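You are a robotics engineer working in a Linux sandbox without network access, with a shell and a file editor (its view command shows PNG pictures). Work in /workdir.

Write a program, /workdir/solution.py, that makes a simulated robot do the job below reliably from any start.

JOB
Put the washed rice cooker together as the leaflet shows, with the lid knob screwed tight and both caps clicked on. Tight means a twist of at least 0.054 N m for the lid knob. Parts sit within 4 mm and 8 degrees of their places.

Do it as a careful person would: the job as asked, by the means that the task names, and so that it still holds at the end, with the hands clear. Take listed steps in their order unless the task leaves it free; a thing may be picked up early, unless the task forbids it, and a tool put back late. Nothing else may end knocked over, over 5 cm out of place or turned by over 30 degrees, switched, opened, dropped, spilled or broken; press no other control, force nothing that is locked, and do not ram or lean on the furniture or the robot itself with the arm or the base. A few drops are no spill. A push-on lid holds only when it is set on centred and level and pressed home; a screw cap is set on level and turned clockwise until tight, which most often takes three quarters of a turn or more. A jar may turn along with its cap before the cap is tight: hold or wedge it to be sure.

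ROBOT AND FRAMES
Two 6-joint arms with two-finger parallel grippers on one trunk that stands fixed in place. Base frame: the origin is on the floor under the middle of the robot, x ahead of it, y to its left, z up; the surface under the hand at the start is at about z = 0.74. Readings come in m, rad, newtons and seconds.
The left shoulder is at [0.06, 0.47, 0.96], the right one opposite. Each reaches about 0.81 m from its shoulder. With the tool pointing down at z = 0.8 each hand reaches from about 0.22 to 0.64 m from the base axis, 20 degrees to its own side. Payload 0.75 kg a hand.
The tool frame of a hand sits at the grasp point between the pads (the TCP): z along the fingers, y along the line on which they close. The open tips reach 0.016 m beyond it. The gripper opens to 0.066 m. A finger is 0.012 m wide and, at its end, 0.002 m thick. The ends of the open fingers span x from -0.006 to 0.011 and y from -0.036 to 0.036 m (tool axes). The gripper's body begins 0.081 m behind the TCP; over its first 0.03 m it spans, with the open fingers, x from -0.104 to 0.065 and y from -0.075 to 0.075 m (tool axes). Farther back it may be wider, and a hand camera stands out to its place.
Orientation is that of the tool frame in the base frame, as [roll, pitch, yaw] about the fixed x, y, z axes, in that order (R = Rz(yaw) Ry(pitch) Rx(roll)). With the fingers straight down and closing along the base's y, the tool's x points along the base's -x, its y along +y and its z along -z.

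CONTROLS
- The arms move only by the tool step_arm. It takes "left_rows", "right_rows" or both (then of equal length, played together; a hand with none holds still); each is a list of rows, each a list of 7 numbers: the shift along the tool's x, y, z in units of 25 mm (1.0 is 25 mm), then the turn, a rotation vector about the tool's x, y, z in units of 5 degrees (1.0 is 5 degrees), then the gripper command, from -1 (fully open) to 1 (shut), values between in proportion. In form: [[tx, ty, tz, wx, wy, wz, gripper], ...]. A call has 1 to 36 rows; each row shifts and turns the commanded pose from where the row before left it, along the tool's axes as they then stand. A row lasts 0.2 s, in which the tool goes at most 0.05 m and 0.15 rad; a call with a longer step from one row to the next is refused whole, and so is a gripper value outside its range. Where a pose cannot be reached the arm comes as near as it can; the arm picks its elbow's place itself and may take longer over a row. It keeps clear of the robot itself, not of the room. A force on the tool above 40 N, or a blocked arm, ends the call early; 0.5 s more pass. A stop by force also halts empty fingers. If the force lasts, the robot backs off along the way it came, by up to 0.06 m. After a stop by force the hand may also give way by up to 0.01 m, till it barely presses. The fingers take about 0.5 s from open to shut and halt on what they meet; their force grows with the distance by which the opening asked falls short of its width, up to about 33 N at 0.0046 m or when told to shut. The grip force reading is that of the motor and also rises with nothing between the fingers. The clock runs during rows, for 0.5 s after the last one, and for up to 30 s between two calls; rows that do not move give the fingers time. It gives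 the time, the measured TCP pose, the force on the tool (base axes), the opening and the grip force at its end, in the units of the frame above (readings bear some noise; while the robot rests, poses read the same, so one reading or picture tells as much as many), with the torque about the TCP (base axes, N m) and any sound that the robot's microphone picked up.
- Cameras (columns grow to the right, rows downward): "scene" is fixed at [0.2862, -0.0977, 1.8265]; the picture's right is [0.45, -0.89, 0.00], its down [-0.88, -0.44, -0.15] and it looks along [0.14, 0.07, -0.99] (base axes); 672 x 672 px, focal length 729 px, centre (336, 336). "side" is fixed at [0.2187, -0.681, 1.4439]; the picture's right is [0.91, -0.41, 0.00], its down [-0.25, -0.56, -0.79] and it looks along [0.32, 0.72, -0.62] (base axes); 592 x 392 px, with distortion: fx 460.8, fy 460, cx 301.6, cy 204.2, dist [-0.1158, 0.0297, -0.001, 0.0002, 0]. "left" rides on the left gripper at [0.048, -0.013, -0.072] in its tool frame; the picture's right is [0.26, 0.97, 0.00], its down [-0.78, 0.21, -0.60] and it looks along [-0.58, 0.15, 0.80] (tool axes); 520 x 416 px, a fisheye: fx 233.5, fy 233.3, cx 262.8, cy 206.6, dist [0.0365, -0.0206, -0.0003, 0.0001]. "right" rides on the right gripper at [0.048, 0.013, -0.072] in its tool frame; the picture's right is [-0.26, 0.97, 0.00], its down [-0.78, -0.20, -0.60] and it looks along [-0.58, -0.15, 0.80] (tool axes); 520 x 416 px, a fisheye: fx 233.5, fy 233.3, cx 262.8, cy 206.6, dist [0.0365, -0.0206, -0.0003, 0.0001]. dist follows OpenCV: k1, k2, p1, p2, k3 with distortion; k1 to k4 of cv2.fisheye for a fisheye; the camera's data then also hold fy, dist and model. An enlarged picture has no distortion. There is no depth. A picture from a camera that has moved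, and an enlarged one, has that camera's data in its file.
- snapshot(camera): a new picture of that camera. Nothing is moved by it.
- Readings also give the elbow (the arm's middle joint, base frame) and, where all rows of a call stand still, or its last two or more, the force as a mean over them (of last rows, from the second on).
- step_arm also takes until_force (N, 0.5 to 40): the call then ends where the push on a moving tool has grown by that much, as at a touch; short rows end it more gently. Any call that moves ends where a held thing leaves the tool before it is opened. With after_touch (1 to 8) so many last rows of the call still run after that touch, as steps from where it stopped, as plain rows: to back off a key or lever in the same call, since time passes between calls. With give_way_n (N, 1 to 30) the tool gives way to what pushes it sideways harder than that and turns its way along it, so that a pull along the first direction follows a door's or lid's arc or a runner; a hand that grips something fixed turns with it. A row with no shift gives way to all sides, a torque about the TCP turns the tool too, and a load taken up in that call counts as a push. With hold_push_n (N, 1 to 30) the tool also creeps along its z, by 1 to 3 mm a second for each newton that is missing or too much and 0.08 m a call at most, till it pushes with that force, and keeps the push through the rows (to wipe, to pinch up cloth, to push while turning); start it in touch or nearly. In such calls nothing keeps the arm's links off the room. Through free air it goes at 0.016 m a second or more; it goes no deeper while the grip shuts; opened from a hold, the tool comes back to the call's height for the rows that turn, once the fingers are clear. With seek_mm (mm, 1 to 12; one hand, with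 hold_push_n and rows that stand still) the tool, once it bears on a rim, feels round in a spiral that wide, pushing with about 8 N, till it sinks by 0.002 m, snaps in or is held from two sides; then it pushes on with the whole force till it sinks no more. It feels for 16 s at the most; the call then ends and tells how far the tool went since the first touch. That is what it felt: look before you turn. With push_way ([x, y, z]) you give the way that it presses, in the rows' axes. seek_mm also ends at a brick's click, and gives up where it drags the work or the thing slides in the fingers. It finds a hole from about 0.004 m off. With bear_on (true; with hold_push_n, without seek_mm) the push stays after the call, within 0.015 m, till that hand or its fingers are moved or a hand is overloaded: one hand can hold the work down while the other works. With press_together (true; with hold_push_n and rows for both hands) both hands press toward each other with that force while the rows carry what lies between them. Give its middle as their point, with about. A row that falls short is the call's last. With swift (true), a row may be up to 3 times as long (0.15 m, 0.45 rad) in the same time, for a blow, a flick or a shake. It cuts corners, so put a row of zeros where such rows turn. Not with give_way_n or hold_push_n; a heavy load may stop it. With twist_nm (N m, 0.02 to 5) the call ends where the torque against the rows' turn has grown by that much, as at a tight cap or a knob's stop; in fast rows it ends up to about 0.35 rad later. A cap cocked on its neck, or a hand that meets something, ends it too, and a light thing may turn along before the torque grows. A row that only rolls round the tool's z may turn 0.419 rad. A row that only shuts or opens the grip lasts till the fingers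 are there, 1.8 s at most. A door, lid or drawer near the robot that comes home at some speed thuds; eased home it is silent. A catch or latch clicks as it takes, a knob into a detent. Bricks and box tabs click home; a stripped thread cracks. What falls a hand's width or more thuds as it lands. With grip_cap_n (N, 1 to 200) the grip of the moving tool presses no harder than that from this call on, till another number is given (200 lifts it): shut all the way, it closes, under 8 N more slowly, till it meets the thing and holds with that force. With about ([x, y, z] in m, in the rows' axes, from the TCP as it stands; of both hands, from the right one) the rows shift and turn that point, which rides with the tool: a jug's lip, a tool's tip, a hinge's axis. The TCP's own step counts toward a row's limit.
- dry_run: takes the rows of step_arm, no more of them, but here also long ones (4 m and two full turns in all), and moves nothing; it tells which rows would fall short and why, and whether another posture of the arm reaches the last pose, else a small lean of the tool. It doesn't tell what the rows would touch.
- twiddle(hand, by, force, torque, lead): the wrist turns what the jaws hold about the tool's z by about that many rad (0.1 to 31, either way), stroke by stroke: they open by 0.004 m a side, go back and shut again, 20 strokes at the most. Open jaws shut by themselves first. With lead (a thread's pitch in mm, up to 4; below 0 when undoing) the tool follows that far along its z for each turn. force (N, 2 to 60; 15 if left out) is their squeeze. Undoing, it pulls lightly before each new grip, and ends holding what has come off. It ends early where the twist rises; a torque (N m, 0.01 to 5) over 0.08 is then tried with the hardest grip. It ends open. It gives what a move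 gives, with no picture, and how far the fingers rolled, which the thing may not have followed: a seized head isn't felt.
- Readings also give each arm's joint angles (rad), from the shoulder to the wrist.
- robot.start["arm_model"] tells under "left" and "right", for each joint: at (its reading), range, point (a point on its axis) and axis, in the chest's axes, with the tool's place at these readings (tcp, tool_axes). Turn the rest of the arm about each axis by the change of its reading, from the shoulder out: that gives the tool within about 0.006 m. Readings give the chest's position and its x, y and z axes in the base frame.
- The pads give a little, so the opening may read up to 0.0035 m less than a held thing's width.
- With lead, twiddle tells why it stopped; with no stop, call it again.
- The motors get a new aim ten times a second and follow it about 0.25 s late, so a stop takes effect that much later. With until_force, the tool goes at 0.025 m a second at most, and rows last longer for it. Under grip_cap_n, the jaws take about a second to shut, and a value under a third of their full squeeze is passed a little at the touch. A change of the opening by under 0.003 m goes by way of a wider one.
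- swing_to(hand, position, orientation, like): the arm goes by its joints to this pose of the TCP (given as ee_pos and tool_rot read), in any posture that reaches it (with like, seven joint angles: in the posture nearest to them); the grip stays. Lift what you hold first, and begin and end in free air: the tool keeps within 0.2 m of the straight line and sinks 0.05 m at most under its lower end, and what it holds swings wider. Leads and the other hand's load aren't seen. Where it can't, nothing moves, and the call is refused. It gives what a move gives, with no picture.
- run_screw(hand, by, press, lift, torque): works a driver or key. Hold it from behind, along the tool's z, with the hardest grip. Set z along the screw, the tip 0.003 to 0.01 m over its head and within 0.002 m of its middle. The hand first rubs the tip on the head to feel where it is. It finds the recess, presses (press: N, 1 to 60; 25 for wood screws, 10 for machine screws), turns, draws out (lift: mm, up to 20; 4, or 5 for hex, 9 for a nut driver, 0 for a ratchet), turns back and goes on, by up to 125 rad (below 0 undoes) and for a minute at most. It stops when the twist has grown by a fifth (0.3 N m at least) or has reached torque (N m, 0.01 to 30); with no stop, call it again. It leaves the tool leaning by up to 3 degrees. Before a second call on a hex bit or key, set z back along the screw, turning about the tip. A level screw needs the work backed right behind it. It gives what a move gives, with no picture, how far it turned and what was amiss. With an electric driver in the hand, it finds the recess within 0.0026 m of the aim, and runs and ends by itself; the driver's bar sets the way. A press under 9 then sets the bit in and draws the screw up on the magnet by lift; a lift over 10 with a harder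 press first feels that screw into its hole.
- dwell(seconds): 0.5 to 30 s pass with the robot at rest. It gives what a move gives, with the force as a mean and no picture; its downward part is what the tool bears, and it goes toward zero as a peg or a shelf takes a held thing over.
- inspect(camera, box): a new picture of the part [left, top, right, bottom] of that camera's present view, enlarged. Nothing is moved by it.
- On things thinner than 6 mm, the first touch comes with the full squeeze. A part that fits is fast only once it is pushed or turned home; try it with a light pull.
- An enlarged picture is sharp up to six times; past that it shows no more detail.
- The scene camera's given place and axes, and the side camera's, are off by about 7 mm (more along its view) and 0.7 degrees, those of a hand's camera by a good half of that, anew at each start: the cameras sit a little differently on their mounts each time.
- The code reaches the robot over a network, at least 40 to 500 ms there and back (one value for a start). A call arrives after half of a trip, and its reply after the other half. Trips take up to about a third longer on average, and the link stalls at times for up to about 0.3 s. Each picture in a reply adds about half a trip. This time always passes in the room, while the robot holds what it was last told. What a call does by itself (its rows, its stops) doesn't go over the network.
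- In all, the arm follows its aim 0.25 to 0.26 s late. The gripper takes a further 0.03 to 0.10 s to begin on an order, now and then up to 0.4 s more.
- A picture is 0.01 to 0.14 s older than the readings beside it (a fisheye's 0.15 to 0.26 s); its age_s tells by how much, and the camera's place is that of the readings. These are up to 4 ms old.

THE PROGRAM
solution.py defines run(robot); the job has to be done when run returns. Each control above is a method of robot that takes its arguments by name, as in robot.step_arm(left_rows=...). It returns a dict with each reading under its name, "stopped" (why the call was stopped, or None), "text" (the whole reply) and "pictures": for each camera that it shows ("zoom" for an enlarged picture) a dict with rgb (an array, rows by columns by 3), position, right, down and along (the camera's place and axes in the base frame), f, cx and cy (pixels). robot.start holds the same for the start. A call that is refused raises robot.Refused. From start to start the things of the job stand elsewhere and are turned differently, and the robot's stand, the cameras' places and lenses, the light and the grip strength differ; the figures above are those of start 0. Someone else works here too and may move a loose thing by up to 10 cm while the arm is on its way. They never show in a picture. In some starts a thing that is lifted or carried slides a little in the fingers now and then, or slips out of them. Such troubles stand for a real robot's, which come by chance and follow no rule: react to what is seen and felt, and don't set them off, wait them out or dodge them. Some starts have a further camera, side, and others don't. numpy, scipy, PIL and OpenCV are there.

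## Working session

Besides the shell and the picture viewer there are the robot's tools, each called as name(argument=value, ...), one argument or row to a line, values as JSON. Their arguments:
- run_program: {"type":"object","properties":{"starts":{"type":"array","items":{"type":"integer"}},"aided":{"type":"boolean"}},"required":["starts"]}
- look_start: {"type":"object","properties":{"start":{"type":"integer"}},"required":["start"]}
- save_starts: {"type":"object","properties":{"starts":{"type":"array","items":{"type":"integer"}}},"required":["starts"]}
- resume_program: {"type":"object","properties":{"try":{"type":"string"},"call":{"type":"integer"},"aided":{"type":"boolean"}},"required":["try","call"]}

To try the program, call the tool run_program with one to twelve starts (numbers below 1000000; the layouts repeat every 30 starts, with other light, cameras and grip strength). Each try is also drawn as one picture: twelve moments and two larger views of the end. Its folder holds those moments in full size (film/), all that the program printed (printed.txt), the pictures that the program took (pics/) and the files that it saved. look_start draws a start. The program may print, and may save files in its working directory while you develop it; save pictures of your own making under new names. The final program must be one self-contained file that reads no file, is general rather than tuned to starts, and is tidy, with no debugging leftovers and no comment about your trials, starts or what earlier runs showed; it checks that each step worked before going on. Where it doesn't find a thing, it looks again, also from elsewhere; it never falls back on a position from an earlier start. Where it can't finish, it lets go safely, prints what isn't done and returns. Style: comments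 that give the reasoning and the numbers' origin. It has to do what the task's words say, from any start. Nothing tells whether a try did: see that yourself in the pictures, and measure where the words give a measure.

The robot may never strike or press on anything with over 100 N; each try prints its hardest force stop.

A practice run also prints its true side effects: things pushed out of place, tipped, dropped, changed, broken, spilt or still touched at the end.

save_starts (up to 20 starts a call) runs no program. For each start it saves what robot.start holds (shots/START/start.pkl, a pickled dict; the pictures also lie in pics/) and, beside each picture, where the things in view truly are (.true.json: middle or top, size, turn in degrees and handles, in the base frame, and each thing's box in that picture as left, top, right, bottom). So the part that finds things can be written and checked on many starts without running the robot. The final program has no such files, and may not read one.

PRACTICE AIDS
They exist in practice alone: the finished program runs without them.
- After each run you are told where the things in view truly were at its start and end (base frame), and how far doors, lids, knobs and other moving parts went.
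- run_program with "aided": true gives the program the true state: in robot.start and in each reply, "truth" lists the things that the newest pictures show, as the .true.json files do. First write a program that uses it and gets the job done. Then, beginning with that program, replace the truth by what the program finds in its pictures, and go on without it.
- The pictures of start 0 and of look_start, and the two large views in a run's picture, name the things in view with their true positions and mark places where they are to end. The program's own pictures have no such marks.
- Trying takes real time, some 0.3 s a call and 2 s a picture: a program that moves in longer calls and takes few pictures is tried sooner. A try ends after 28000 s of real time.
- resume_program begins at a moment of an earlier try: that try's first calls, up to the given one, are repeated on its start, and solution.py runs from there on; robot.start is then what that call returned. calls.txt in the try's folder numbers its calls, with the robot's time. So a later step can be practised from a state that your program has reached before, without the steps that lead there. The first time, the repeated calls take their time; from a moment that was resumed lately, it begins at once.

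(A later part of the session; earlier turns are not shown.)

```bash
cd /workdir; cat src/74_find.py src/75_survey.py
```

```text
# ---------------------------------------------------------------- finding a part in a picture

# The parts' colours (see View.coloured). The wood is at about 0.2 red, 0.15 to 0.3 yellow and -0.3 bright.
# Glare makes a colour brighter and paler, but keeps its hue.
COLOURS = {
    'switch cap': lambda red, yellow, bright: red - 1.5 * yellow > 0.22,
    'drip cup': lambda red, yellow, bright: (np.maximum(red, yellow) < -0.02) & (red + yellow < -0.065) & (
        bright < 0.15),
    'inner pot': lambda red, yellow, bright: (np.hypot(red - 0.01, yellow) < 0.1) & (bright < -0.4),
    'steam basket': lambda red, yellow, bright: (np.hypot(red - 0.01, yellow) < 0.09) & (bright > -0.4),
    'lid': lambda red, yellow, bright: np.hypot(red - 0.01, yellow) < 0.09,
    'lid knob': lambda red, yellow, bright: (np.hypot(red - 0.01, yellow) < 0.1) * np.where(bright < -0.2, 1, 0.6),
    'vent cap': lambda red, yellow, bright: (red > 0.36) & (yellow > 0.24) & (bright > -1.2) | (
        (red > 0.24) & (abs(yellow - 0.8 * red) < 0.06) & (bright > -0.2)),
    'paddle holder': lambda red, yellow, bright: (red < -0.05) & (yellow > 0.1),
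    'paddle': lambda red, yellow, bright: (red > 0.05) & (yellow - red > 0.12) & (bright > -1.3),
}
BOARD = np.array([[-230, -310], [100, 310]]) * MM


def sizes(shifts, angles):
    return np.r_[np.array(shifts) * MM, np.array(angles) * DEG]


def raised(pose, height):
    return shift(Z * height) @ pose


def upright(pose, height):
    """The pose without its tilt, with the point at that height on its axis kept in place."""
    return frame(turns(Z, heading(pose[:3, 0])), carry(pose, Z * height) - Z * height)


def off_board(points):
    """How far beyond each of the board's four edges the points are."""
    return np.concatenate([BOARD[0] - points[..., :2], points[..., :2] - BOARD[1]], -1)


def white_of(view, cooker):
    pixels = view.pixels(carry(cooker.pose, turns(Z, np.arange(36) * 10 * DEG) @ X * 0.073 + Z * 0.105))
    pixels = pixels[view.shows(pixels)]
    return np.median(sample(view.tone, pixels) @ HUES, 0) if len(pixels) > 8 else np.array([0.04, 0.05, 5.1])


def spots(view, part, white, others, count=7):
    """The likeliest places for a part: patches of its colour and size, rather on the board and not on other things."""
    cell = 2 * MM
    grid = np.dstack(np.meshgrid(np.arange(-0.38, 0.26, cell), np.arange(-0.48, 0.48, cell), 0.6 * part.high[2]))
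    pixels = view.pixels(grid)
    extent = (part.high - part.low)[:2]
    offsets = np.stack(np.meshgrid(*[np.arange(-60, 61) * cell] * 2), -1)
    # Seen from the side, a part's patch is drawn out by its height.
    slant = (view.eye[:2] - BOARD.mean(0)) / view.eye[2]
    along = np.clip(offsets @ unit(slant), *np.array([-0.45, 0.45]) * part.high[2] * norm(slant) * (norm(slant) > 0.7))
    away = norm(offsets - along[..., None] * unit(slant))
    disc, ring = away < np.sqrt(extent.prod()) / 2, abs(away - extent.max() / 2 - 0.009) < 0.006
    taken = np.max([view.cover(thing, thing.pose) for thing in others], 0)
    shown = sample(view.coloured(COLOURS[part.name], white) * (1 - 0.6 * taken), pixels) * view.shows(pixels)
    if part.name == 'paddle':  # it stands out only against the board; the table has its colour
        shown *= off_board(grid + (grid - view.eye) * grid[..., 2:] / (view.eye - grid)[..., 2:]).max(-1) < -0.005
    worth = cv2.filter2D(shown, -1, disc / disc.sum() - 0.6 * ring / ring.sum())
    worth *= np.exp(-np.maximum(off_board(grid).max(-1) - 0.02, 0) / 0.08)
    found = []
    while len(found) < count and worth.max() > 0.04:
        found.append(grid[np.unravel_index(worth.argmax(), worth.shape)])
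        worth[norm(grid - found[-1]) < min(part.radius, 0.04) + 0.008] = 0
    return found


def laid(part, rotation, eye, spot, level, leaning):
    """The pose in which a part, so turned and with its middle on the line of sight to a spot, touches what carries it.

    That is the board or the table, whichever is under its middle, or both if it leans; or else a given `level`.
    """
    points, middle = (np.vstack([part.shape.skin, part.shape.edges[:, :3]]) - part.middle) @ rotation.T, spot
    for _ in range(2):
        floor = level or np.where(off_board(points * leaning + middle).max(1) < 0, 0, -0.01)
        middle = eye + (spot - eye) * ((floor - points[:, 2]).max() - eye[2]) / (spot - eye)[2]
    return frame(rotation, middle - rotation @ part.middle)


def lying(part, eye, spot, level):
    """Guesses (pose, doubts) at how a part lies at a spot: on any of its sides, or leaning over the board's edge."""
    beyond = off_board(spot)
    outward = np.array([-X, -Y, X, Y])[beyond.argmax()]
    leans, guesses = [0], []
    if -0.004 - 0.1 * part.radius < beyond.max() < part.radius and not level:
        leans += [6, 12] if part.radius > 0.06 else [12, 19, 26, 33, 41, 50]
    for rest, lean in itertools.product(part.rests, leans):
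        count = 1 if part.name == 'lid' else 24 // part.order if abs(rest[2, 2]) > 0.9 else 24
        for rotation in turn(np.cross(Z, outward) * lean * DEG) @ turns(Z, np.arange(count) * 15 * DEG) @ rest:
            pose = laid(part, rotation, eye, spot, level, lean > 0)
            slack = [15, 15] if level else [0.7, 5] if lean else [0.3, 0.3]
            pivot = frame(turns(Z, heading(outward)), carry(pose, part.middle))
            guesses.append((pose, doubts(pose, pivot, sizes([4, 4, 0.05 * slack[1]], slack + [8]))))
    return guesses


def askew(part, home):
    """Guesses (pose, doubts) at how a round part may have stuck half way into its place."""
    middle, lean = carry(home, part.middle) + Z * part.depth / 2, 0.47 * part.depth / part.high[0]
    poses = [frame(turn(axis * lean), middle) @ shift(-part.middle) for axis in turns(Z, np.arange(12) * 30 * DEG) @ X]
    return [(pose, doubts(pose, shift(middle), sizes([4, 4, 4], [8, 8, 1]))) for pose in poses]


def rolled(part, pose, angle):
    return pose @ shift(part.middle) @ spin(Y * angle) @ shift(-part.middle)


def either_way(view, part, pose):
    """The cup and the holder have much the same outline upside down. The rim of their mouth tells which way it is."""
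    facing = unit(view.eye - carry(pose, part.middle)) @ pose[:3, 2]
    if part.name not in ('drip cup', 'paddle holder') or abs(facing) < 0.22:
        return pose
    toward, away = [pose, rolled(part, pose, np.pi)][::1 if facing > 0 else -1]
    spread = doubts(toward, shift(carry(pose, part.middle)), sizes([1, 1, 1], [2, 2, 2]))
    place = refine([view], part.shape, toward, spread, (9, 6, 4, 3)).pose
    _, world, pixels, normals = view.edges(part.shape, place)
    local = carry(inverse(place), world)
    rim = (local[:, 2] > part.high[2] - 0.5 * MM) & (abs(local[:, :2]) < -part.low[:2] - 2 * MM).all(1)
    if rim.sum() < 20:
        return pose
    strength = view.match(pixels[rim], normals[rim], 2.5)[1].mean()
    note('mouth', part.name, 'facing %.2f' % facing, rim.sum(), round(strength, 2))
    return toward if strength > 0.55 else away if strength < 0.35 else pose  # a rim gives over 0.7, a floor 0.2


def match(view, part, guesses, white, radius):
    """The best of some guesses at a part's pose. Its score also tells how well it covers the patch of its colour."""
    fineness = 5 if len(guesses) > 30 else 16
    starts = [(worth, len(view.edges(part.shape, pose, 6)[0]), pose, spread) for guess, spread in guesses
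              for worth, pose in slides(view, part.shape, guess, radius, 1, level=True, steps=fineness)]
    tried = {id(s): s for key in (lambda s: s[0], lambda s: (s[0] - 0.1) * s[1], lambda s: s[0] * (tilt(s[2]) < 0.05))
             for s in sorted(starts, key=key)[-8:]}
    colour, best = view.coloured(COLOURS[part.name], white), (0, Fit(None, 0.0, None, 0))
    steps = np.clip(np.hypot(*map(norm, view.slopes(1.5))) - EDGE_STEP, 0, 0.3)
    for _, _, pose, spread in tried.values():
        fit = refine([view], part.shape, pose, spread, (16, 12, 8, 6, 4, 3))
        cover = view.cover(part, fit.pose)
        rim = cv2.dilate(cover, np.ones((15, 15))) - cover
        stands_out = (colour * cover).sum() / (cover.sum() + 1) - (colour * rim).sum() / (rim.sum() + 1)
        fit.score += 0.45 * min(stands_out - 0.7 * (part.name != 'paddle'), 0)  # the paddle is much like the wood
        # The right pose also leaves no edge on the part unexplained. Most parts stand upright, and few lean.
        drawn = np.zeros_like(cover)
        drawn[tuple(view.edges(part.shape, fit.pose)[2].round().astype(int).T[::-1])] = 1
        own = steps * (cover + rim * colour)
        explained = (own * cv2.dilate(drawn, np.ones((9, 9)))).sum() / (own.sum() + 1e-6)
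        likely = 1.05 ** (tilt(fit.pose) < 1) * 1.1 ** (abs(pose[2, :3]).max() > 0.999)
        best = max(best, (fit.score * explained ** 2 * likely, fit), key=lambda b: b[0])
    return best[1]


def darkness(view, part, pose):
    """How much darker than the face on either side of it a cap's or the knob's hole is, if the part lies like this."""
    across, beside = np.array([-1, 0, 1]) * MM, part.high[0] * (0.8 if part.name == 'vent cap' else 0.6)
    lines = np.array([[(x, y, 0) for y in 1.5 * across] for x in (-beside, beside, *across)])
    tones = sample(view.tone, view.pixels(carry(pose, lines)))[..., 0].mean(1)
    return tones[:2].min() - tones[2:].min()


# ---------------------------------------------------------------- finding the parts

class Survey(Cell):
    """Knows where the parts are."""

    def __init__(self, robot):
        super().__init__(robot)
        self.parts = make_parts()
        self.things.update({part.name: part for part in self.parts})
        self.in_hand = None  # the arm, the part as it sits in it, and where it was taken from
        self.tried = collections.Counter()  # how often a hand has brought each part to the cooker

    def home(self, part):
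        """Where the part belongs, given where the thing that carries it is."""
        base = self.things[part.base]
        return upright(base.pose @ inverse(base.home) @ part.home, part.depth)

    def seated(self, part):
        if part.pose is None or part.name not in self.tried:
            return False
        off = part.offset(part.pose, self.home(part))
        if part.name == 'paddle':  # it has room to lean by 10 degrees, so its middle is what counts
            astray = norm(part.centre - carry(self.things['cooker'].pose @ part.home, part.middle)) / MM
            count = self.tried[part.name]
            return astray < (3.2 + 0.3 * count if count <= FREE_TRIES else 8) and norm(off[3:5]) < 5.3 * DEG
        free_to_turn = part.name == 'lid' and self.seated(self.things['lid knob'])
        return (norm(off[:2]) < 6 * MM and -4 * MM < off[2] < part.proud + 3.5 * MM and norm(off[3:5]) < 10 * DEG and
                (abs(off[5]) < 7.5 * DEG or free_to_turn))

    def settle(self, part):
        """A seated part's height is known better than a picture tells it. A round one is turned like its base."""
        home = self.home(part)
        if part.name != 'paddle holder':
            part.pose = upright(part.pose, 0)
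        if part.order > 2:
            part.pose[:3, :3] = home[:3, :3]
        part.pose[2, 3] = home[2, 3]

    def screens(self, point, *without):
        return [(t.shape, t.pose) for t in self.obstacles('table', 'board', 'trunk', *without)
                if norm(t.centre - point) < t.radius + 0.15]

    def clear_view(self, point=None, radius=None):
        for arm in self.arms:
            self.park(arm)
        return self.scene_view(point, radius)

    def look_from(self, point, side):
        """Brings a hand's camera high over the things to see a point from about that side, and gives the arm."""
        best = -np.inf, None, None
        for arm in self.arms:
            course = heading(point - carry(arm.origin, arm.shoulder))
            places = point * [1, 1, 0] + [(0.05 * i, 0.05 * j, 0.25) for i in range(-4, 5) for j in range(-4, 5)]
            poses = np.array([tool_pose(place, course + swing * DEG, lean * DEG) for place in places
                              for swing in range(-90, 181, 90) for lean in (-20, 0, 25)])
            joints, eyes = arm.solve(poses), arm.eye_pose(poses)
            sight = unit(point - eyes[:, :3, 3])
            able = (arm.room(joints) > 0.15) & (dot(sight, eyes[:, :3, 2]) > 0.75)
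            for aside in np.array([0 * X, X, -X, Y, -Y]) * 0.04:  # it must show well clear of the fingers
                able &= ~finger_screen(OPEN).hides(arm.eye_pose(np.eye(4))[:3, 3], carry(inverse(poses), point) + aside)
            rays = point - sight[:, None] * np.arange(0.03, 0.2, 0.01)[:, None]
            free = clearance(shift(rays.reshape(-1, 3)), np.zeros((1, 4)), self.obstacles('board', 'table', 'trunk'))
            blocked = free.reshape(len(rays), -1).min(1) < 0.01
            worth = np.where(able, np.minimum(-sight @ side, 0.5) - 0.05 * norm(joints - arm.joints) - blocked, -np.inf)
            best = max(best, (worth.max(), arm, joints[worth.argmax()]), key=lambda b: b[0])
        _, arm, joints = best
        if arm is None:
            raise Trouble('no hand can look there')
        self.park(self.arms[arm is self.arms[0]])
        arm.opening = OPEN
        self.travel(arm, joints)
        return arm

    def eyes(self):
        """Ways to take pictures: from above, and then from the hands over several places on the board."""
        yield self.clear_view
        for x, y in itertools.product((-0.2, 0.05), (-0.22, 0.22)):
            yield self.look_from(np.array([x, y, 0]), -unit(np.array([x, y, 0]))).close_view

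    def level(self, part, eye, spot):
        """The height of any other thing that the line of sight to a spot meets, or 0."""
        points = eye + (spot - eye) * ((np.arange(0.18, 0.002, -MM) - eye[2]) / (spot - eye)[2])[:, None]
        met = clearance(shift(points), np.zeros((1, 4)), self.obstacles(part.name, 'trunk')) < 0
        return points[met.argmax(), 2] * met.any()

    def search(self, part, eye, known):
        """Looks for a part at the patches of its colour and at the known poses. Gives the best fit and its picture."""
        whole = eye()
        white, best = white_of(whole, self.things['cooker']), (Fit(None, 0.0, None, 0), None)
        places = spots(whole, part, white, self.obstacles(part.name, 'board', 'table', 'trunk'))
        astray = part.radius * (0.65 if part.name == 'paddle' else 0.25) + 0.003  # a spot may be on blade or handle
        for spot in places[:2] + [carry(pose, part.middle) for pose in known] + places[2:]:
            view = eye(spot, max(0.08 * norm(whole.eye - spot), part.radius + 0.025, part.radius + astray))
            if view is None:
                continue
            view.screens += self.screens(spot, part.name)
            guesses = lying(part, view.eye, spot, self.level(part, view.eye, spot))
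            guesses += [(pose, doubts(pose, shift(carry(pose, part.middle)), sizes([3, 3, 1], [3, 3, 5])))
                        for pose in known]
            if known and part.name in ('inner pot', 'steam basket'):
                guesses += askew(part, self.home(part))
            fit = match(view, part, guesses, white, astray)
            twin = self.things.get({'lid': 'steam basket', 'steam basket': 'lid'}.get(part.name))
            if twin and twin.pose is None:  # these two have the same outline
                if match(view, twin, lying(twin, view.eye, spot, 0), white, 0.02).score > fit.score:
                    continue
            note('search', part.name, spot * 1e3, round(fit.score, 2))
            best = max(best, (fit, view), key=lambda b: b[0].score)
            if fit.score > PLAIN:
                break
        return best

    def search_all(self, part, known):
        """Searches from above and then from the hands, till the part is seen surely. Gives the fit and its picture."""
        best = Fit(None, 0.0, None, 0), None
        for eye in self.eyes():
            best = max(best, self.search(part, eye, known), key=lambda b: b[0].score)
            if best[0].score > (SEEN if part.name == 'paddle' else SURE):  # the paddle shows little against the wood
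                break
        return best

    def find(self, part):
        """Finds a part wherever it is."""
        known = [self.home(part)] if part.name in self.tried else []
        if part.name == 'paddle':
            if known and self.sight_paddle() or 'stand' not in self.things and self.find_stand():
                return
            known = [raised(self.things['stand'].pose, 2 * MM)] if 'stand' in self.things else []
        part.pose = None
        fit, view = self.search_all(part, known)
        if fit.score < SEEN:
            raise Trouble(f'the {part.name} is nowhere to be seen')
        pose = fit.pose
        mark([view], part.shape, pose)
        if part.name == 'lid':
            pose = find_turn(view, pose, inverse(part.home) @ self.things['vent cap'].home, vent_shape()).pose
        part.pose = either_way(view, part, pose)
        if part.name in ('switch cap', 'lid knob', 'vent cap') and not self.seated(part):
            part.pose = self.find_hole(part, view)
        lowest = carry(part.pose, part.shape.skin)[:, 2].min()
        part.lies_flat = lowest < 1 * MM and abs(part.pose[2, :3]).max() > np.cos(2 * DEG)

    def find_stand(self):
        """The paddle in its stand shows more edges than either does alone. Tells whether they were found."""
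        both = Thing('paddle', paddle_shape(stood=True))
        both.rests, both.order = [np.eye(3)], 2
        fit, view = self.search_all(both, [])
        if fit.score > SEEN:
            mark([view], both.shape, fit.pose)
            self.things['stand'] = Thing('stand', stand_shape(), fit.pose)
            self.things['paddle'].pose = raised(fit.pose, 2 * MM)
        return fit.score > SEEN

    def find_hole(self, part, view):
        """The caps and the knob have the same outline on several of their sides. Only their hole tells which it is."""
        count = 4 if part.name == 'switch cap' else 2
        poses = [rolled(part, part.pose, 2 * np.pi * k / count) for k in range(count)]
        poses.sort(key=lambda pose: unit(view.eye - part.centre) @ pose[:3, 2])  # by how well the hole would show
        poses.sort(key=lambda pose: pose[2, 2] > 0.6)
        for pose in poses[:-1]:
            seen, place = view, pose
            if unit(pose[:3, 3] - view.eye) @ pose[:3, 2] < 0.25:
                seen = self.look_from(pose[:3, 3], -pose[:3, 2]).close_view(part.centre, part.radius + 0.015)
                place = locate([seen], part.shape, [pose], sizes([3, 3, 1], [1, 1, 2]), 0.008).pose
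            note('hole', part.name, pose[:3, 2], 'sight %.2f' % (unit(pose[:3, 3] - seen.eye) @ pose[:3, 2]), 'dark %.2f' % darkness(seen, part, place)); mark([seen], part.shape, place)
            if darkness(seen, part, place) > 0.12:  # a hole gives 0.17 (in the shade) to 1, a plain face under 0.08
                return pose
        return poses[-1]

    def still_there(self, part):
        """Looks from above whether a part is where it was."""
        view = self.clear_view(part.centre, max(0.083, part.radius + 0.025))
        if view is None:
            return False
        view.screens = self.screens(part.centre)
        spread = doubts(part.pose, shift(part.centre), sizes([2, 2, 0.1], [0.2, 0.2, 1]))
        fit = locate([view], part.shape, [part.pose], spread, 0.003, level=True)
        note('check', part.name, round(fit.score, 2), gap(part.pose, fit.pose) * 1e3); mark([view], part.shape, fit.pose)
        if fit.score > SEEN:
            part.pose = fit.pose
        return fit.score > SEEN

    def check(self, part):
        if part.pose is None or not self.still_there(part):
            self.find(part)

    def strayed(self, part):
        """Tells whether a fitted part has left its place and is clearly seen at another."""
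        if part.name == 'paddle':
            return not (self.sight_paddle() and self.seated(part))
        pose = part.pose
        if not self.still_there(part):
            fit, _ = self.search(part, self.clear_view, [pose])
            if fit.score > SURE and norm(carry(fit.pose, part.middle) - part.centre) > 0.015:
                return True
        part.pose = pose
        return False

    def check_cooker(self):
        """The cooker is light and may have been shifted, with all that sits on it."""
        cooker = self.things['cooker']
        riders = [part for part in self.parts if self.seated(part)]
        spread, fits = sizes([5, 5, 0.01], [0.01, 0.01, 5]), []
        for radius, yaws in ((0.01, [0]), (0.12, range(-180, 180, 10))):
            view = self.clear_view(cooker.centre, 0.13 + radius)
            view.screens = [(part.shape, part.pose) for part in riders if radius < 0.1]
            guesses = [cooker.pose @ spin(Z * yaw * DEG) for yaw in yaws]
            fits.append(locate([view], cooker.shape, guesses, spread, radius, 3 + len(yaws) // 3, level=True))
            note('cooker', round(fits[-1].score, 2), gap(np.eye(4), fits[-1].pose) * 1e3)
            fit = max(fits, key=lambda f: f.score)
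            if fit.score > 0.33:
                break
        if fit.score < SEEN:
            raise Trouble('the cooker is not to be seen')
        for part in riders:
            part.pose = fit.pose @ inverse(cooker.pose) @ part.pose
        cooker.pose = fit.pose

    def sight_paddle(self):
        """Tells whether the paddle is in its holder, and finds how it leans there.

        Its edges run so near the holder's that an empty one may pass for it. But that is green inside.
        """
        paddle, holder = self.things['paddle'], self.things['paddle holder']
        mouth = carry(holder.pose, np.array([(x, y, 42) for x in range(-20, 21, 4) for y in (-3, 0, 3)]) * MM)
        paddle.pose, spread = self.home(paddle), sizes([1.5, 1.5, 0.5], [1.5, 1.5, 2])
        for by_hand in (False, True):
            eye = self.look_from(holder.centre, -0.9 * holder.pose[:3, 1]).close_view if by_hand else self.clear_view
            view = eye(paddle.centre, 0.1)
            view.screens += self.screens(paddle.centre)
            green = view.coloured(COLOURS[holder.name], white_of(view, self.things['cooker']))
            note('green', sample(green, view.pixels(mouth)).mean())
            if sample(green, view.pixels(mouth)).mean() > 0.7:  # it is 1 when empty, and 0.3 at most otherwise
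                paddle.pose = None
                return False
            fit = max((refine([view], paddle.shape, paddle.pose @ spin(X * lean * DEG), spread, (9, 6, 4, 3))
                       for lean in range(-4, 11, 2)), key=lambda f: f.score)
            note('paddle', round(fit.score, 2), gap(paddle.pose, fit.pose) * 1e3); mark([view], paddle.shape, fit.pose)
            if fit.score > 0.3:
                paddle.pose, paddle.lies_flat = fit.pose, False
                break
        return True

    def sight_lid(self):
        """Finds the lid on the cooker from above: its middle by the knob, and its turn by the vent or its cap."""
        lid, knob, cap = (self.things[name] for name in ('lid', 'lid knob', 'vent cap'))
        capped, vent = self.seated(cap), inverse(lid.home) @ cap.home

        def sight(view):
            fit = locate([view], knob.shape, [knob.pose], sizes([4, 4, 0.01], [0.01] * 3), 0.012, level=True)
            if fit.score < SEEN:
                raise Trouble('the knob is not on the lid')
            centred = shift((fit.pose - lid.pose)[:3, 3] * [1, 1, 0]) @ lid.pose
            mark([view], knob.shape, fit.pose)
            return find_turn(view, centred, vent, cap.shape if capped else vent_shape())

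        found = sight(self.clear_view(knob.centre, 0.08))
        knob.pose[:2, 3] = lid.pose[:2, 3] = found.pose[:2, 3]
        note('lid', round(found.score, 2), heading(found.pose[:3, 0]) / DEG)
        # Seen from the side, the vent is lost in the lid's glare and comes out some degrees off.
        if found.score < SURE or unit(self.scene_lens.eye - knob.centre)[2] < 0.75:
            close = sight(self.look_from(knob.centre, 0.52 * Z).close_view(knob.centre, 0.06))
            note('lid close', round(close.score, 2), heading(close.pose[:3, 0]) / DEG)
            found = close if close.score > SEEN else found
            knob.pose[:2, 3] = lid.pose[:2, 3] = found.pose[:2, 3]
        if found.score < SEEN:
            raise Trouble('the vent is not to be seen')
        lid.pose[:3, :3] = found.pose[:3, :3]
        if capped:
            cap.pose = lid.pose @ vent


def find_turn(view, pose, place, shape):
    """The turn about its own axis at which a round thing shows a small shape that sits at a place on it."""
    poses = pose @ frame(turns(Z, np.arange(0, 360, 3) * DEG))
    worth = [view.strength(*view.edges(shape, p @ place)[2:], 1.5).sum() for p in poses]
    pose = poses[np.argmax(worth)]
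    spread = doubts(pose @ place, pose, sizes([0.5, 0.5, 0.1], [0.1, 0.1, 5]))
    fit = refine([view], shape, pose @ place, spread, (8, 5, 3, 3))
    fit.pose = pose @ spin(Z * heading(carry(inverse(pose), fit.pose[:3, 3])))
    return fit
```

```bash
cd /workdir; cat src/50_things.py src/70_plan.py
```

```text
# ---------------------------------------------------------------- the things
# The world's origin is the middle of the cooker's foot, with x from its switch to its back and z up.
# All sizes (mm) were measured in the cameras' pictures. A part's own axes are those of the world when it is in place.

def cooker_shape():
    shape = Shape().lathe([(0, 0), (72, 0), (80.2, 20), (80.2, 99.1, 0), (78.9, 105, 0), (66.8, 105, 0), (63.9, 102, 0),
                           (63.9, 49.5), (59.7, 49.5, 0), (0, 49.5)], count=128)
    shape.block(cuboid(-110, -70, -30.3, 30.3, 17.7, 42.2), 2)  # the switch's panel
    shape.block(cuboid(-97.5, -95.3, -7.2, 7.2, 42.2, 52), 0.3, spacing=1)  # the switch's blade
    shape.block(cuboid(-24, 24, 84.8, 117, 46.5, 65.5), 0.4, hollow=cuboid(-21.1, 21.1, 87.8, 114, 50, 65.5))  # tray
    shape.block(cuboid(-14, 14, -95, -76, 41, 50), 0.8)  # the tongue's foot
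    tongue = [(-7.9, 50), (7.9, 50), (7.9, 74.1), (5.15, 78.2), (-5.15, 78.2), (-7.9, 74.1)]
    return shape.block([[(x, y, z) for x, z in tongue] for y in (-89.6, -86)], 0.3, spacing=1)


def with_board(shape):
    return shape.block(cuboid(-230, 100, -310, 310, -10, 0), 1, spacing=6)


def switch_cap_shape():
    return Shape().block(cuboid(-7.5, 7.5, -13, 13, 0, 14.6), 0.7, cuboid(-1.75, 1.75, -7.8, 7.8, 0, 10), spacing=0.8)


def cup_shape():
    return Shape().block(cuboid(-20, 20, -12, 12, 0, 38), 0.4, cuboid(-17, 17, -9, 9, 4, 38), spacing=1.2)


def pot_shape():
    return Shape().lathe([(0, 0), (60.3, 0, 1), (60.3, 75), (66, 75, 0), (66, 78, 0), (58.2, 78, 0), (58.2, 3), (0, 3)],
                         count=96)


def basket_shape():
    return Shape().lathe([(0, 0), (56.1, 0, 0), (56.1, 23.7), (66, 23.7, 0), (66, 27, 0), (53.4, 27, 0), (53.4, 4),
                          (8, 4), (8, 36, 1.5), (0, 36)], count=96)


def lid_shape():
    shape = Shape().lathe([(0, 0), (51.5, 0), (51.5, 6), (67, 6, 0), (67, 10, 0), (53.9, 10, 0), (32, 20), (12.2, 24.5),
                           (12.2, 27, 0.5), (0, 27)], count=96)
    shape.lathe([(2.55, 26), (2.55, 38, 0.8), (0, 38)], count=16)  # the stud
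    vent = [(10, 14), (10, 23, 0.5), (5.6, 23), (5.6, 32, 0.3), (3, 32, 0), (3, 27)]
    return shape.lathe(vent, at=(37.5, 0), count=32)


def vent_shape():
    """The lid's vent alone, from the height at which its cap sits."""
    return Shape().lathe([(10, -9), (10, 0, 0.5), (5.6, 0), (5.6, 9, 0.3), (3, 9, 0), (3, 4)], count=32)


def knob_shape():
    return Shape().lathe([(3.3, 14), (3.3, 0, 0), (16, 0, 0.5), (16, 22, 3.3), (0, 22)], count=64)


def vent_cap_shape():
    return Shape().lathe([(6, 10), (6, 0, 0), (9.5, 0, 0.5), (9.5, 14, 1), (0, 14)], count=48)


def holder_shape():
    shape = Shape().block(cuboid(-28, 28, -10, 10, 0, 42), 0.4, cuboid(-25, 25, -7, 7, 4, 42), spacing=1.2)
    return shape.block(cuboid(-11.6, 11.6, 10, 18, 0, 30), 0.4, cuboid(-8.6, 8.6, 10.01, 15, 0, 30), spacing=1.2)


def paddle_shape(stood=False):
    blade, handle = [(17.3, 0), (23, 13.5), (23, 45), (9, 69.5)], [(9, 69.5), (10.5, 139), (8.8, 143.2), (4.5, 145)]
    shape = stand_shape() if stood else Shape()
    for side in (blade, handle):
        outline = side + [(-x, z) for x, z in side[::-1]]
        shape.block([[(x, y, z + 2 * stood) for x, z in outline] for y in (-4.5, 4.5)], 1.5)
    return shape


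def stand_shape():
    return Shape().block(cuboid(-30.3, 30.3, -11.3, 11.3, 0, 32), 0.4, cuboid(-24.5, 24.5, -5.8, 5.8, 2, 32))


# ---------------------------------------------------------------- parts and the ways to take them

class Part(Thing):
    """A loose part: where it belongs, how far it slides in there, and the ways to take it.

    `order` is its symmetry about z (24 for a round part). A hold is (point, closing axis, width, cost) in the
    part's axes and mm; the hand may come to it from any side around the closing axis. `rests` are the quarter
    turns that lay it on its other sides, and `proud` is how far above its place it is let go.
    """

    def __init__(self, name, shape, base, home, depth, order, holds, rests=(), proud=0.0):
        super().__init__(name, shape)
        self.base, self.home, self.order = base, shift(np.array(home) * MM), order
        self.depth, self.proud = (depth - proud) * MM, proud * MM
        self.lies_flat = False  # on the board or the table, which fixes its height and tilt
        self.rests = [np.eye(3)] + [turn(axis * 90 * DEG) for axis in rests]
        self.likes = frame(turns(Z, np.arange(order) * 2 * np.pi / order))  # the turns under which it looks the same
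        grasps, widths, costs = [], [], []
        for point, axis, width, cost in holds:
            for way, angle in itertools.product((1, -1), np.arange(-180, 180, 7.5) * DEG):
                along = turns(axis, angle) @ unit(axis * axis[2] - Z)
                axes = np.column_stack([np.cross(way * axis, along), way * axis, along])
                grasp = frame(axes, np.array(point) * MM - axes @ PAD)
                free = [clearance(grasp[None], hand_balls(opening), [self.at(np.eye(4))])[0]
                        for opening in (width * MM, min(width * MM + 0.012, OPEN))]
                margin = (1.5 if 0 < width < 4 else 0.5) * MM  # held by its wall, a box has a finger inside it
                if free[0] > -1.6 * MM and free[1] > margin and (rests or abs(angle) < 92 * DEG):
                    grasps.append(grasp), widths.append(width * MM), costs.append(cost)
        self.grasps = self.likes @ np.array(grasps)[:, None]  # row i holds grasp i at each of those turns
        self.widths, self.costs = np.array(widths), np.array(costs, float)

    def resting(self, rotation, place):
        """The pose in which it lies, so turned, with its middle over that place."""
        centre = rotation @ self.middle
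        return frame(rotation, place - [centre[0], centre[1], (self.shape.skin @ rotation[2]).min()])

    def offset(self, pose, goal):
        """The step (see nudged) from a goal to the pose, or to the nearest one that looks the same."""
        step = min((gap(goal, like) for like in pose @ self.likes), key=lambda s: norm(s[3:]))
        return step * [1, 1, 1, 1, 1, self.order <= 2]

    def shun(self, row):
        """Makes a grasp that has failed, and those much like it, dearer."""
        unlike = norm((self.grasps[:, 0] - self.grasps[row, 0])[:, :3].reshape(-1, 12))
        self.costs += 2 * np.exp(-(unlike / 0.3) ** 2)


STACK = 'inner pot', 'steam basket', 'lid'  # each covers the one before it
STAND_DEPTH = 30 * MM  # of the paddle in its stand
FREE_TRIES = 4  # to make the paddle stand free in its holder, before it is left to lean on the outer wall


def around(count):
    return turns(Z, np.arange(count) * np.pi / count) @ Y


def make_parts():
    """In the leaflet's order. The pot is held across its wall and flange, and the lid by its stud."""
    return [
        Part('switch cap', switch_cap_shape(), 'cooker', (-96.4, 0, 42.2), 10, 2,
             [((0, 0, 10.5), Y, 26, 0), ((0, 0, 10.5), X, 15, 0), ((-3, 0, 9.5), Y, 26, 1), ((3, 0, 9.5), Y, 26, 1),
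              ((0, -7, 10.5), X, 15, 1), ((0, 7, 10.5), X, 15, 1)], (X, Y, 2 * X), proud=2),
        Part('drip cup', cup_shape(), 'cooker', (0, 100.9, 50), 16, 2,
             [((0, 0, 29), X, 40, 0), ((0, 0, 29), Y, 24, 0), ((-11, 0, 30), Y, 24, 0.5), ((11, 0, 30), Y, 24, 0.5),
              ((0, 10.5, 32), Y, 3, 2), ((-8, 10.5, 32), Y, 3, 2.5), ((8, 10.5, 32), Y, 3, 2.5)], (X, Y, 2 * X)),
        Part('inner pot', pot_shape(), 'cooker', (0, 0, 45), 60, 24, [((0, 61.3, 70), turn(-12 * DEG * X) @ Y, 7, 0)]),
        Part('steam basket', basket_shape(), 'inner pot', (0, 0, 99.3), 24, 24, [((0, 0, 28), Y, 16.2, 0)]),
        Part('lid', lid_shape(), 'steam basket', (0, 0, 120.3), 6, 1,
             [((0, 0, 35.6), axis, 5, 0) for axis in around(12)]),
        Part('lid knob', knob_shape(), 'lid', (0, 0, 147.3), 11, 24, [((0, 0, 14), Y, 32, 0)], (Y, 2 * Y), proud=3),
        Part('vent cap', vent_cap_shape(), 'lid', (37.5, 0, 143.3), 9, 24,
             [((0, 0, 11.5), Y, 19, 0)], (Y, 2 * Y), proud=2),
        Part('paddle holder', holder_shape(), 'cooker', (0, -100.3, 50), 29, 1,
             [((0, -1, 32), X, 56, 0.5), ((0, 0, 37), Y, 20, 0.5), ((-19, 0, 33), Y, 20, 0.5),
              ((19, 0, 33), Y, 20, 0.5), ((0, -8.5, 36), Y, 3, 2), ((-15, -8.5, 36), Y, 3, 2.5),
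              ((15, -8.5, 36), Y, 3, 2.5)], (X, -X, Y, -Y, 2 * X)),
        Part('paddle', paddle_shape(), 'paddle holder', (0, -100.3, 54), 39, 2,
             [((0, 0, 92), Y, 9, 0), ((0, 0, 92), X, 19, 0.5), ((0, 0, 125), Y, 9, 1.5), ((0, 0, 125), X, 20, 2),
              ((0, 3.5, 92), X, 19, 2), ((0, 3.5, 128), X, 20, 3), ((0, 3.5, 30), X, 46, 3)], (X,)),
    ]


# ---------------------------------------------------------------- planning

# How much wider than a part the fingers open: to take it, where there is room and at the least, and to let it go.
WIDE_GAP, TIGHT_GAP, DROP_GAP = 0.016, 0.007, 0.004
VENT_LIMIT = 4.5  # a dearer move than this is too cramped for the tight fit of the vent cap
MOVE_COST = 6.0  # of laying a part down on the way, against the costs of awkward grasps (about 1 each)


def way_out(tool):
    """The steepest way, per metre of height, on which the fingers pass what lies between them."""
    way = Z - tool[..., 2, 1:2] * tool[..., :3, 1]
    return way / np.maximum(way[..., 2:], 0.4)


def backed(tool, height):
    return shift(way_out(tool) * height) @ tool


class Choices:
    """What each grasp of a part at one pose costs one arm; infinite where it is out of reach or would hit something."""

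    def __init__(self, arm, part, pose, taking, rise):
        self.arm, self.part, self.pose, self.taking, self.rise = arm, part, pose, taking, rise
        self.tools = pose @ part.grasps
        self.cost = np.full(self.tools.shape[:2], np.inf)
        lean = np.pi - tilt(self.tools)
        able = (lean < 95 * DEG) & (abs(self.tools[..., 2, 1]) < 0.8)
        joints = arm.solve(self.tools[able])
        room = np.minimum(arm.room(joints), arm.room(arm.solve(shift(Z * rise) @ self.tools[able])))
        cost = ((lean[able] / (45 * DEG)) ** 2 + (np.maximum(0.4 - room, 0) / 0.25) ** 2 +
                (joints[:, 3] / 1.8) ** 2 + (joints[:, 5] / 2.6) ** 4)
        # Beside the board lie packets and dishes up to 30 mm high, which the hand's body had better keep over.
        palm = carry(self.tools[able], PALM[:, :3])
        lowest = np.where(abs(palm[..., 1]) + PALM[:, 3] > 0.34, palm[..., 2] - PALM[:, 3], 1).min(-1)
        cost += (np.maximum(0.045 - lowest, 0) / 0.012) ** 2
        self.cost[able] = np.where(room > 0, cost, np.inf)
        self.cost += part.costs[:, None] / 2
        self.checked = np.isinf(self.cost)

    def check(self, row, things):
        """Adds what tight room costs for one row of grasps."""
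        todo = ~self.checked[row]
        opening = min(self.part.widths[row] + (TIGHT_GAP if self.taking else DROP_GAP), OPEN)
        poses = np.concatenate([backed(self.tools[row, todo], height) for height in (0, 0.012, self.rise)])
        free = clearance(poses, hand_balls(opening), things, 0.01).reshape(3, -1).min(0)
        self.cost[row, todo] += np.where(free > 0.8 * MM, (np.maximum(6 * MM - free, 0) / (4 * MM)) ** 2, np.inf)
        self.checked[row] = True


class Move:
    """One arm takes a part with one grasp and sets it down."""

    def __init__(self, take, put, row):
        self.arm, self.width, self.row = take.arm, take.part.widths[row], row
        self.cost = take.cost[row].min() + put.cost[row].min()
        self.grasp = take.part.grasps[row, take.cost[row].argmin()]
        self.pick, self.drop = take.tools[row, take.cost[row].argmin()], put.tools[row, put.cost[row].argmin()]
        self.goal = self.drop @ inverse(self.grasp)


def station(arms, part, pose, rise):
    return [[Choices(arm, part, pose, taking, rise) for taking in (True, False)] for arm in arms]


def cheapest(stations, things, most=3):
    """The cheapest chain of moves from the first station to the last, by way of any others.

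    A station is a list of (taking, putting) choices, one pair for each arm. Room is checked only for the
    grasps that the cheapest chain would use, until that chain has none left unchecked.
    """
    costs = np.array([[[c.cost.min(1) for c in pair] for pair in pairs] for pairs in stations])
    while True:
        take, put = (costs[:, :, k].reshape(len(stations), -1) for k in (0, 1))
        reached, steps, best = np.r_[0, np.full(len(stations) - 1, np.inf)], [], (np.inf, 0)
        for count in range(1, most + 1):
            held = reached[:, None] + take
            laid = held.min(0) + put
            steps.append((held.argmin(0), laid.argmin(1)))
            reached = laid.min(1) + MOVE_COST
            best = min(best, (reached[-1], count))
            reached[-1] = np.inf
        if np.isinf(best[0]):
            return []
        chain, end = [], len(stations) - 1
        for sources, grasps in steps[best[1] - 1::-1]:
            chain.insert(0, (sources[grasps[end]], end, *divmod(grasps[end], costs.shape[-1])))
            end = chain[0][0]
        fresh = [(stop, arm, k, row) for *ends, arm, row in chain for k, stop in enumerate(ends)
                 if not stations[stop][arm][k].checked[row].all()]
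        if not fresh:
            return [Move(stations[a][arm][0], stations[b][arm][1], row) for a, b, arm, row in chain]
        for stop, arm, k, row in fresh:
            stations[stop][arm][k].check(row, things)
            costs[stop, arm, k, row] = stations[stop][arm][k].cost[row].min()


def free_spots(part, rests, things, count=5):
    """Places on the board, well apart, with the most room around them and near the middle between the arms."""
    grid = np.array([(x, y, 0) for x in np.arange(-0.21, 0.08, 0.005) for y in np.arange(-0.29, 0.29, 0.01)])
    reach = max(norm((part.shape.skin - part.middle) @ rest[:2].T).max() for rest in rests)
    standing = [t for t in things if t.name not in ('board', 'table')]
    column = np.array([(0, 0, z, 0) for z in (0.004, 0.02, 0.04)])
    free = clearance(shift(grid), column, standing, 0.15) - reach
    on_board = np.minimum(grid[:, 0] + 0.23, 0.1 - grid[:, 0]).clip(None, 0.31 - abs(grid[:, 1])) > 0.018 + 0.25 * reach
    worth = np.minimum(free, 0.05) - 0.12 * norm(grid[:, :2] - [-0.17, 0])
    worth[~on_board | (free < 7 * MM)] = -np.inf
    spots = []
    while len(spots) < count and np.isfinite(worth.max()):
        spots.append(grid[worth.argmax()])
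        worth[norm(grid - spots[-1]) < 0.07] = -np.inf
    return spots


def plan(arms, part, things, goal):
    """The moves that bring a part to its goal, directly or by laying it on the board to turn it or hand it over."""
    first, last = station(arms, part, part.pose, 0.04), station(arms, part, goal, part.depth + 0.01)
    if part.name == 'switch cap':  # a leaning hand's camera tells too roughly how far off its thin blade is
        for _, putting in last:
            putting.cost += ((np.pi - tilt(putting.tools)) / (22 * DEG)) ** 4
    moves = cheapest([first, last], things, most=1)
    if moves and moves[0].cost < MOVE_COST + 2:
        return moves
    yaws = turns(Z, np.arange(24 // part.order) * 15 * DEG)
    rests = [rest for rest in part.rests if rest[2, 2] > -0.9] if tilt(part.pose) > 60 * DEG else part.rests[:1]
    stops = []
    if part.name == 'paddle':  # it stays upright only in its stand
        rests = part.rests[1:]
        stops += [station(arms, part, raised(t.pose, 2 * MM), STAND_DEPTH + 0.01) for t in things if t.name == 'stand']
    stops += [station(arms, part, part.resting(yaw @ rest, spot), 0.03) for spot in free_spots(part, rests, things)
              for rest in rests for yaw in (yaws if rest[2, 2] > 0.9 else turns(Z, np.arange(12) * 30 * DEG))]
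    if part.name == 'lid':  # it sits on the basket at any turn
        stops += [station(arms, part, goal @ frame(yaw), part.depth + 0.01) for yaw in yaws[1:]]
    return cheapest([first] + stops + [last], things)
```

```bash
cd /workdir; cat runs/062_start351/printed.txt | head -40; sed -n '820,1075p' runs/062_start351/calls.txt | cut -c1-150 | awk 'NR%1==0' | head -130
```

```text
paddle holder: the paddle holder is not where it should be.
paddle: stopped in row 4 (left hand): the arm was blocked; the commanded pose is now the measured one.
paddle: the paddle has turned too far in the fingers.
paddle: the paddle has turned too far in the fingers.
paddle: the fingers do not hold it.
paddle: the fingers do not hold it.
paddle: the fingers do not hold it.
paddle: the paddle is not where it should be.
paddle: the fingers do not hold it.
paddle: the fingers do not hold it.
paddle: the paddle is not where it should be.
paddle: the paddle is not where it should be.
paddle: the fingers do not hold it.
paddle: the fingers do not hold it.
paddle: the fingers do not hold it.
paddle: the paddle is not where it should be.
paddle: the fingers do not hold it.
paddle: the fingers do not hold it.
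Not done: paddle.
820 1592.6 s step_arm
821 1594.3 s step_arm
822 1595.8 s step_arm
823 1597.6 s step_arm
824 1599.1 s step_arm
825 1600.6 s step_arm
826 1602.0 s step_arm
827 1603.5 s step_arm
828 1603.9 s inspect
829 1604.4 s snapshot
830 1607.9 s step_arm
831 1610.5 s step_arm
832 1610.9 s inspect
833 1613.0 s step_arm
834 1615.3 s step_arm
835 1618.2 s step_arm
836 1622.9 s step_arm
837 1623.3 s inspect
838 1624.0 s snapshot
839 1624.7 s inspect
840 1626.4 s inspect
841 1627.6 s inspect
842 1628.7 s inspect
843 1630.3 s inspect
844 1638.4 s step_arm
845 1638.8 s inspect
846 1641.3 s step_arm
847 1643.0 s step_arm
848 1644.4 s step_arm
849 1645.9 s step_arm
850 1647.3 s step_arm
851 1650.0 s step_arm
852 1653.9 s step_arm
853 1655.6 s step_arm
854 1657.1 s step_arm
855 1658.5 s step_arm
856 1660.0 s step_arm
857 1660.4 s inspect
858 1660.9 s snapshot
859 1663.5 s step_arm
860 1665.0 s step_arm
861 1666.4 s step_arm
862 1668.1 s step_arm
863 1669.5 s step_arm
864 1671.0 s step_arm
865 1672.6 s step_arm
866 1674.0 s step_arm
867 1675.5 s step_arm
868 1677.1 s step_arm
869 1678.5 s step_arm
870 1680.0 s step_arm
871 1681.5 s step_arm
872 1682.9 s step_arm
873 1684.5 s step_arm
874 1685.9 s step_arm
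875 1687.4 s step_arm
876 1688.8 s step_arm
877 1690.3 s step_arm
878 1691.9 s step_arm
879 1693.3 s step_arm
880 1694.8 s step_arm
881 1696.3 s step_arm
882 1697.8 s step_arm
883 1699.3 s step_arm
884 1700.8 s step_arm
885 1702.2 s step_arm
886 1703.7 s step_arm
887 1705.1 s step_arm
888 1706.6 s step_arm
889 1708.1 s step_arm
890 1709.8 s step_arm
891 1711.2 s step_arm
892 1712.9 s step_arm
893 1715.4 s step_arm
894 1717.9 s step_arm
895 1719.4 s step_arm
896 1720.9 s step_arm
897 1722.4 s step_arm
898 1723.9 s step_arm
899 1725.3 s step_arm
900 1726.8 s step_arm
901 1728.3 s step_arm
902 1728.7 s inspect
903 1729.2 s snapshot
904 1733.1 s step_arm
905 1736.6 s step_arm
906 1738.3 s step_arm
907 1739.7 s step_arm
908 1741.2 s step_arm
909 1742.7 s step_arm
910 1744.2 s step_arm
911 1745.7 s step_arm
912 1747.1 s step_arm
913 1748.6 s step_arm
914 1750.1 s step_arm
915 1751.5 s step_arm
916 1753.0 s step_arm
917 1754.5 s step_arm
918 1756.1 s step_arm
919 1757.8 s step_arm
920 1759.3 s step_arm
921 1760.8 s step_arm
922 1762.3 s step_arm
923 1763.7 s step_arm
924 1765.2 s step_arm
925 1767.6 s step_arm
926 1773.7 s step_arm
927 1774.1 s inspect
928 1774.8 s inspect
929 1775.4 s snapshot
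930 1776.0 s inspect
931 1777.7 s inspect
932 1778.8 s inspect
933 1779.9 s inspect
934 1781.5 s inspect
935 1789.4 s step_arm
936 1789.8 s inspect
937 1792.3 s step_arm
938 1794.0 s step_arm
939 1795.5 s step_arm
940 1797.0 s step_arm
941 1798.4 s step_arm
942 1801.1 s step_arm
943 1805.0 s step_arm
944 1806.5 s step_arm
945 1808.0 s step_arm
946 1809.4 s step_arm
947 1810.9 s step_arm
948 1811.3 s inspect
949 1811.8 s snapshot
```

```bash
cd /workdir; cat dev/callpics.py; cat dev/sheet.py; python3 dev/callpics.py runs/062_start351 640 1100; cat exp/e21.py; cat exp/full.py
```

```text
"""maps picture files to call numbers for an unaided run"""
import glob,sys,json
def mapping(d):
    calls=[l.split() for l in open(d+'/calls.txt')]
    pc=[(int(c[0]),float(c[1]),c[3]) for c in calls if c[3] in('inspect','snapshot')]
    fs=sorted((f for f in glob.glob(d+'/pics/*.png') if not f.split('/')[-1].startswith('000')),key=lambda f:int(f.split('/')[-1].split('_')[0]))
    return list(zip(pc,fs)),len(pc),len(fs)
if __name__=='__main__':
    m,a,b=mapping(sys.argv[1]);print(a,b)
    lo,hi=int(sys.argv[2]),int(sys.argv[3])
    for (n,t,k),f in m:
        if lo<=n<=hi:
            j=json.load(open(f[:-3]+'json'));print(n,t,f.split('/')[-1],[round(x,2) for x in j['position']],end=' | ')
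import sys,glob
from PIL import Image,ImageDraw
d,out,cols,size=sys.argv[1],sys.argv[2],int(sys.argv[3]),int(sys.argv[4]);ns=sys.argv[5:]
W=Image.new('RGB',(cols*size,-(-len(ns)//cols)*size))
for k,n in enumerate(ns):
    f=glob.glob(f'{d}/pics/{int(n):03d}_*.png')[0];im=Image.open(f).convert('RGB');im.thumbnail((size,size))
    im=im.point(lambda v:255*(v/255)**.75);ImageDraw.Draw(im).text((4,4),n,fill='yellow');W.paste(im,(k%cols*size,k//cols*size))
W.save(out)
353 353
642 1241.8 699_zoom.png [0.37, -0.21, 1.76] | 643 1242.4 700_zoom.png [0.37, -0.21, 1.76] | 645 1247.3 702_zoom.png [0.53, 0.08, 0.97] | 662 1280.2 720_zoom.png [0.37, -0.21, 1.76] | 664 1284.9 722_zoom.png [0.53, 0.14, 0.97] | 678 1312.5 736_zoom.png [0.37, -0.21, 1.76] | 680 1317.2 738_zoom.png [0.54, 0.16, 0.96] | 693 1344.2 752_zoom.png [0.37, -0.21, 1.76] | 695 1348.9 754_zoom.png [0.53, 0.14, 0.96] | 710 1378.6 769_zoom.png [0.37, -0.21, 1.76] | 711 1379.3 770_zoom.png [0.37, -0.21, 1.76] | 712 1380.1 771_zoom.png [0.37, -0.21, 1.76] | 714 1385.8 773_zoom.png [0.41, -0.07, 0.89] | 723 1406.2 783_zoom.png [0.39, -0.05, 0.87] | 733 1422.3 793_zoom.png [0.39, -0.05, 0.89] | 736 1432.6 796_zoom.png [0.44, 0.15, 0.83] | 749 1459.5 809_zoom.png [0.51, -0.0, 0.88] | 750 1460.0 810_left.png [0.51, -0.0, 0.88] | 762 1478.6 823_zoom.png [0.51, -0.0, 0.84] | 763 1479.2 824_left.png [0.51, -0.0, 0.84] | 766 1485.9 827_zoom.png [0.51, -0.0, 0.88] | 770 1495.2 831_zoom.png [0.37, -0.21, 1.76] | 771 1496.0 832_scene.png [0.37, -0.21, 1.76] | 772 1496.6 833_zoom.png [0.37, -0.21, 1.76] | 774 1505.5 835_zoom.png [0.55, -0.12, 0.83] | 785 1530.2 846_zoom.png [0.43, 0.01, 0.89] | 795 1546.5 856_zoom.png [0.43, 0.01, 0.91] | 797 1553.5 858_zoom.png [0.37, -0.21, 1.76] | 798 1554.3 859_zoom.png [0.37, -0.21, 1.76] | 800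 1559.6 861_zoom.png [0.32, 0.03, 0.83] | 811 1578.7 873_zoom.png [0.51, -0.0, 0.88] | 812 1579.2 874_left.png [0.51, -0.0, 0.88] | 828 1603.9 890_zoom.png [0.51, -0.0, 0.83] | 829 1604.4 891_left.png [0.51, -0.0, 0.83] | 832 1610.9 894_zoom.png [0.5, 0.0, 0.84] | 837 1623.3 899_zoom.png [0.37, -0.21, 1.76] | 838 1624.0 900_scene.png [0.37, -0.21, 1.76] | 839 1624.7 901_zoom.png [0.37, -0.21, 1.76] | 840 1626.4 902_zoom.png [0.37, -0.21, 1.76] | 841 1627.6 903_zoom.png [0.37, -0.21, 1.76] | 842 1628.7 904_zoom.png [0.37, -0.21, 1.76] | 843 1630.3 905_zoom.png [0.37, -0.21, 1.76] | 845 1638.8 907_zoom.png [0.4, -0.19, 0.99] | 857 1660.4 919_zoom.png [0.56, -0.01, 1.05] | 858 1660.9 920_right.png [0.56, -0.01, 1.05] | 902 1728.7 965_zoom.png [0.56, -0.01, 1.05] | 903 1729.2 966_right.png [0.56, -0.01, 1.05] | 927 1774.1 990_zoom.png [0.37, -0.21, 1.76] | 928 1774.8 991_zoom.png [0.37, -0.21, 1.76] | 929 1775.4 992_scene.png [0.37, -0.21, 1.76] | 930 1776.0 993_zoom.png [0.37, -0.21, 1.76] | 931 1777.7 994_zoom.png [0.37, -0.21, 1.76] | 932 1778.8 995_zoom.png [0.37, -0.21, 1.76] | 933 1779.9 996_zoom.png [0.37, -0.21, 1.76] | 934 1781.5 997_zoom.png [0.37, -0.21, 1.76] | 936 1789.8 999_zoom.png [0.4, -0.19, 0.99] | 948 1811.3 1011_zoom.png [0.56, -0.01, 1.05] | 949 1811.8 1012_right.png [0.56, -0.01, 1.05] | 1056 1980.2 1121_zoom.png [0.37, -0.21, 1.76] | 1057 1981.0 1122_zoom.png [0.37, -0.21, 1.76] | 1058 1981.5 1123_scene.png [0.37, -0.21, 1.76] | 1059 1982.1 1124_zoom.png [0.37, -0.21, 1.76] | 1060 1983.4 1125_zoom.png [0.37, -0.21, 1.76] | 1061 1984.6 1126_zoom.png [0.37, -0.21, 1.76] | 1062 1985.8 1127_zoom.png [0.37, -0.21, 1.76] | 1063 1987.7 1128_zoom.png [0.37, -0.21, 1.76] | 1064 1989.3 1129_zoom.png [0.37, -0.21, 1.76] | 1065 1990.4 1130_zoom.png [0.37, -0.21,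 1.76] | 1067 1999.0 1132_zoom.png [0.4, -0.19, 0.99] | 1079 2022.8 1144_zoom.png [0.37, -0.21, 1.76] | 1080 2023.6 1145_zoom.png [0.37, -0.21, 1.76] | 1081 2024.1 1146_scene.png [0.37, -0.21, 1.76] | 1082 2024.8 1147_zoom.png [0.37, -0.21, 1.76] | 1083 2026.0 1148_zoom.png [0.37, -0.21, 1.76] | 1084 2027.2 1149_zoom.png [0.37, -0.21, 1.76] | 1085 2028.4 1150_zoom.png [0.37, -0.21, 1.76] | 1086 2030.2 1151_zoom.png [0.37, -0.21, 1.76] | 1087 2031.9 1152_zoom.png [0.37, -0.21, 1.76] | 1088 2033.0 1153_zoom.png [0.37, -0.21, 1.76] | 1090 2041.7 1155_zoom.png [0.4, -0.19, 0.99] | 1100 2062.1 1165_zoom.png [0.37, -0.21, 1.76] | def experiment(robot):
    now=robot.start;robot.start=START[0]=pickle.load(open('/workdir/shots/342/start.pkl','rb'))
    c=Job(robot);robot.start=now
    for a in c.arms: a.take_reading(now);a.lead=a.sag(a.joints)
    c.tried.update(['switch cap','drip cup','inner pot']);c.fast.add('switch cap')
    c.prepare()
    pot=c.things['inner pot']
    save_state(c,'s0.pkl')
    note('POT',None if pot.pose is None else (pot.centre*1e3,tilt(pot.pose)/DEG));tr(c,'inner pot')
    note('FIT',c.fit(pot,c.check));tr(c,'inner pot')
def experiment(robot): _run(robot)
```

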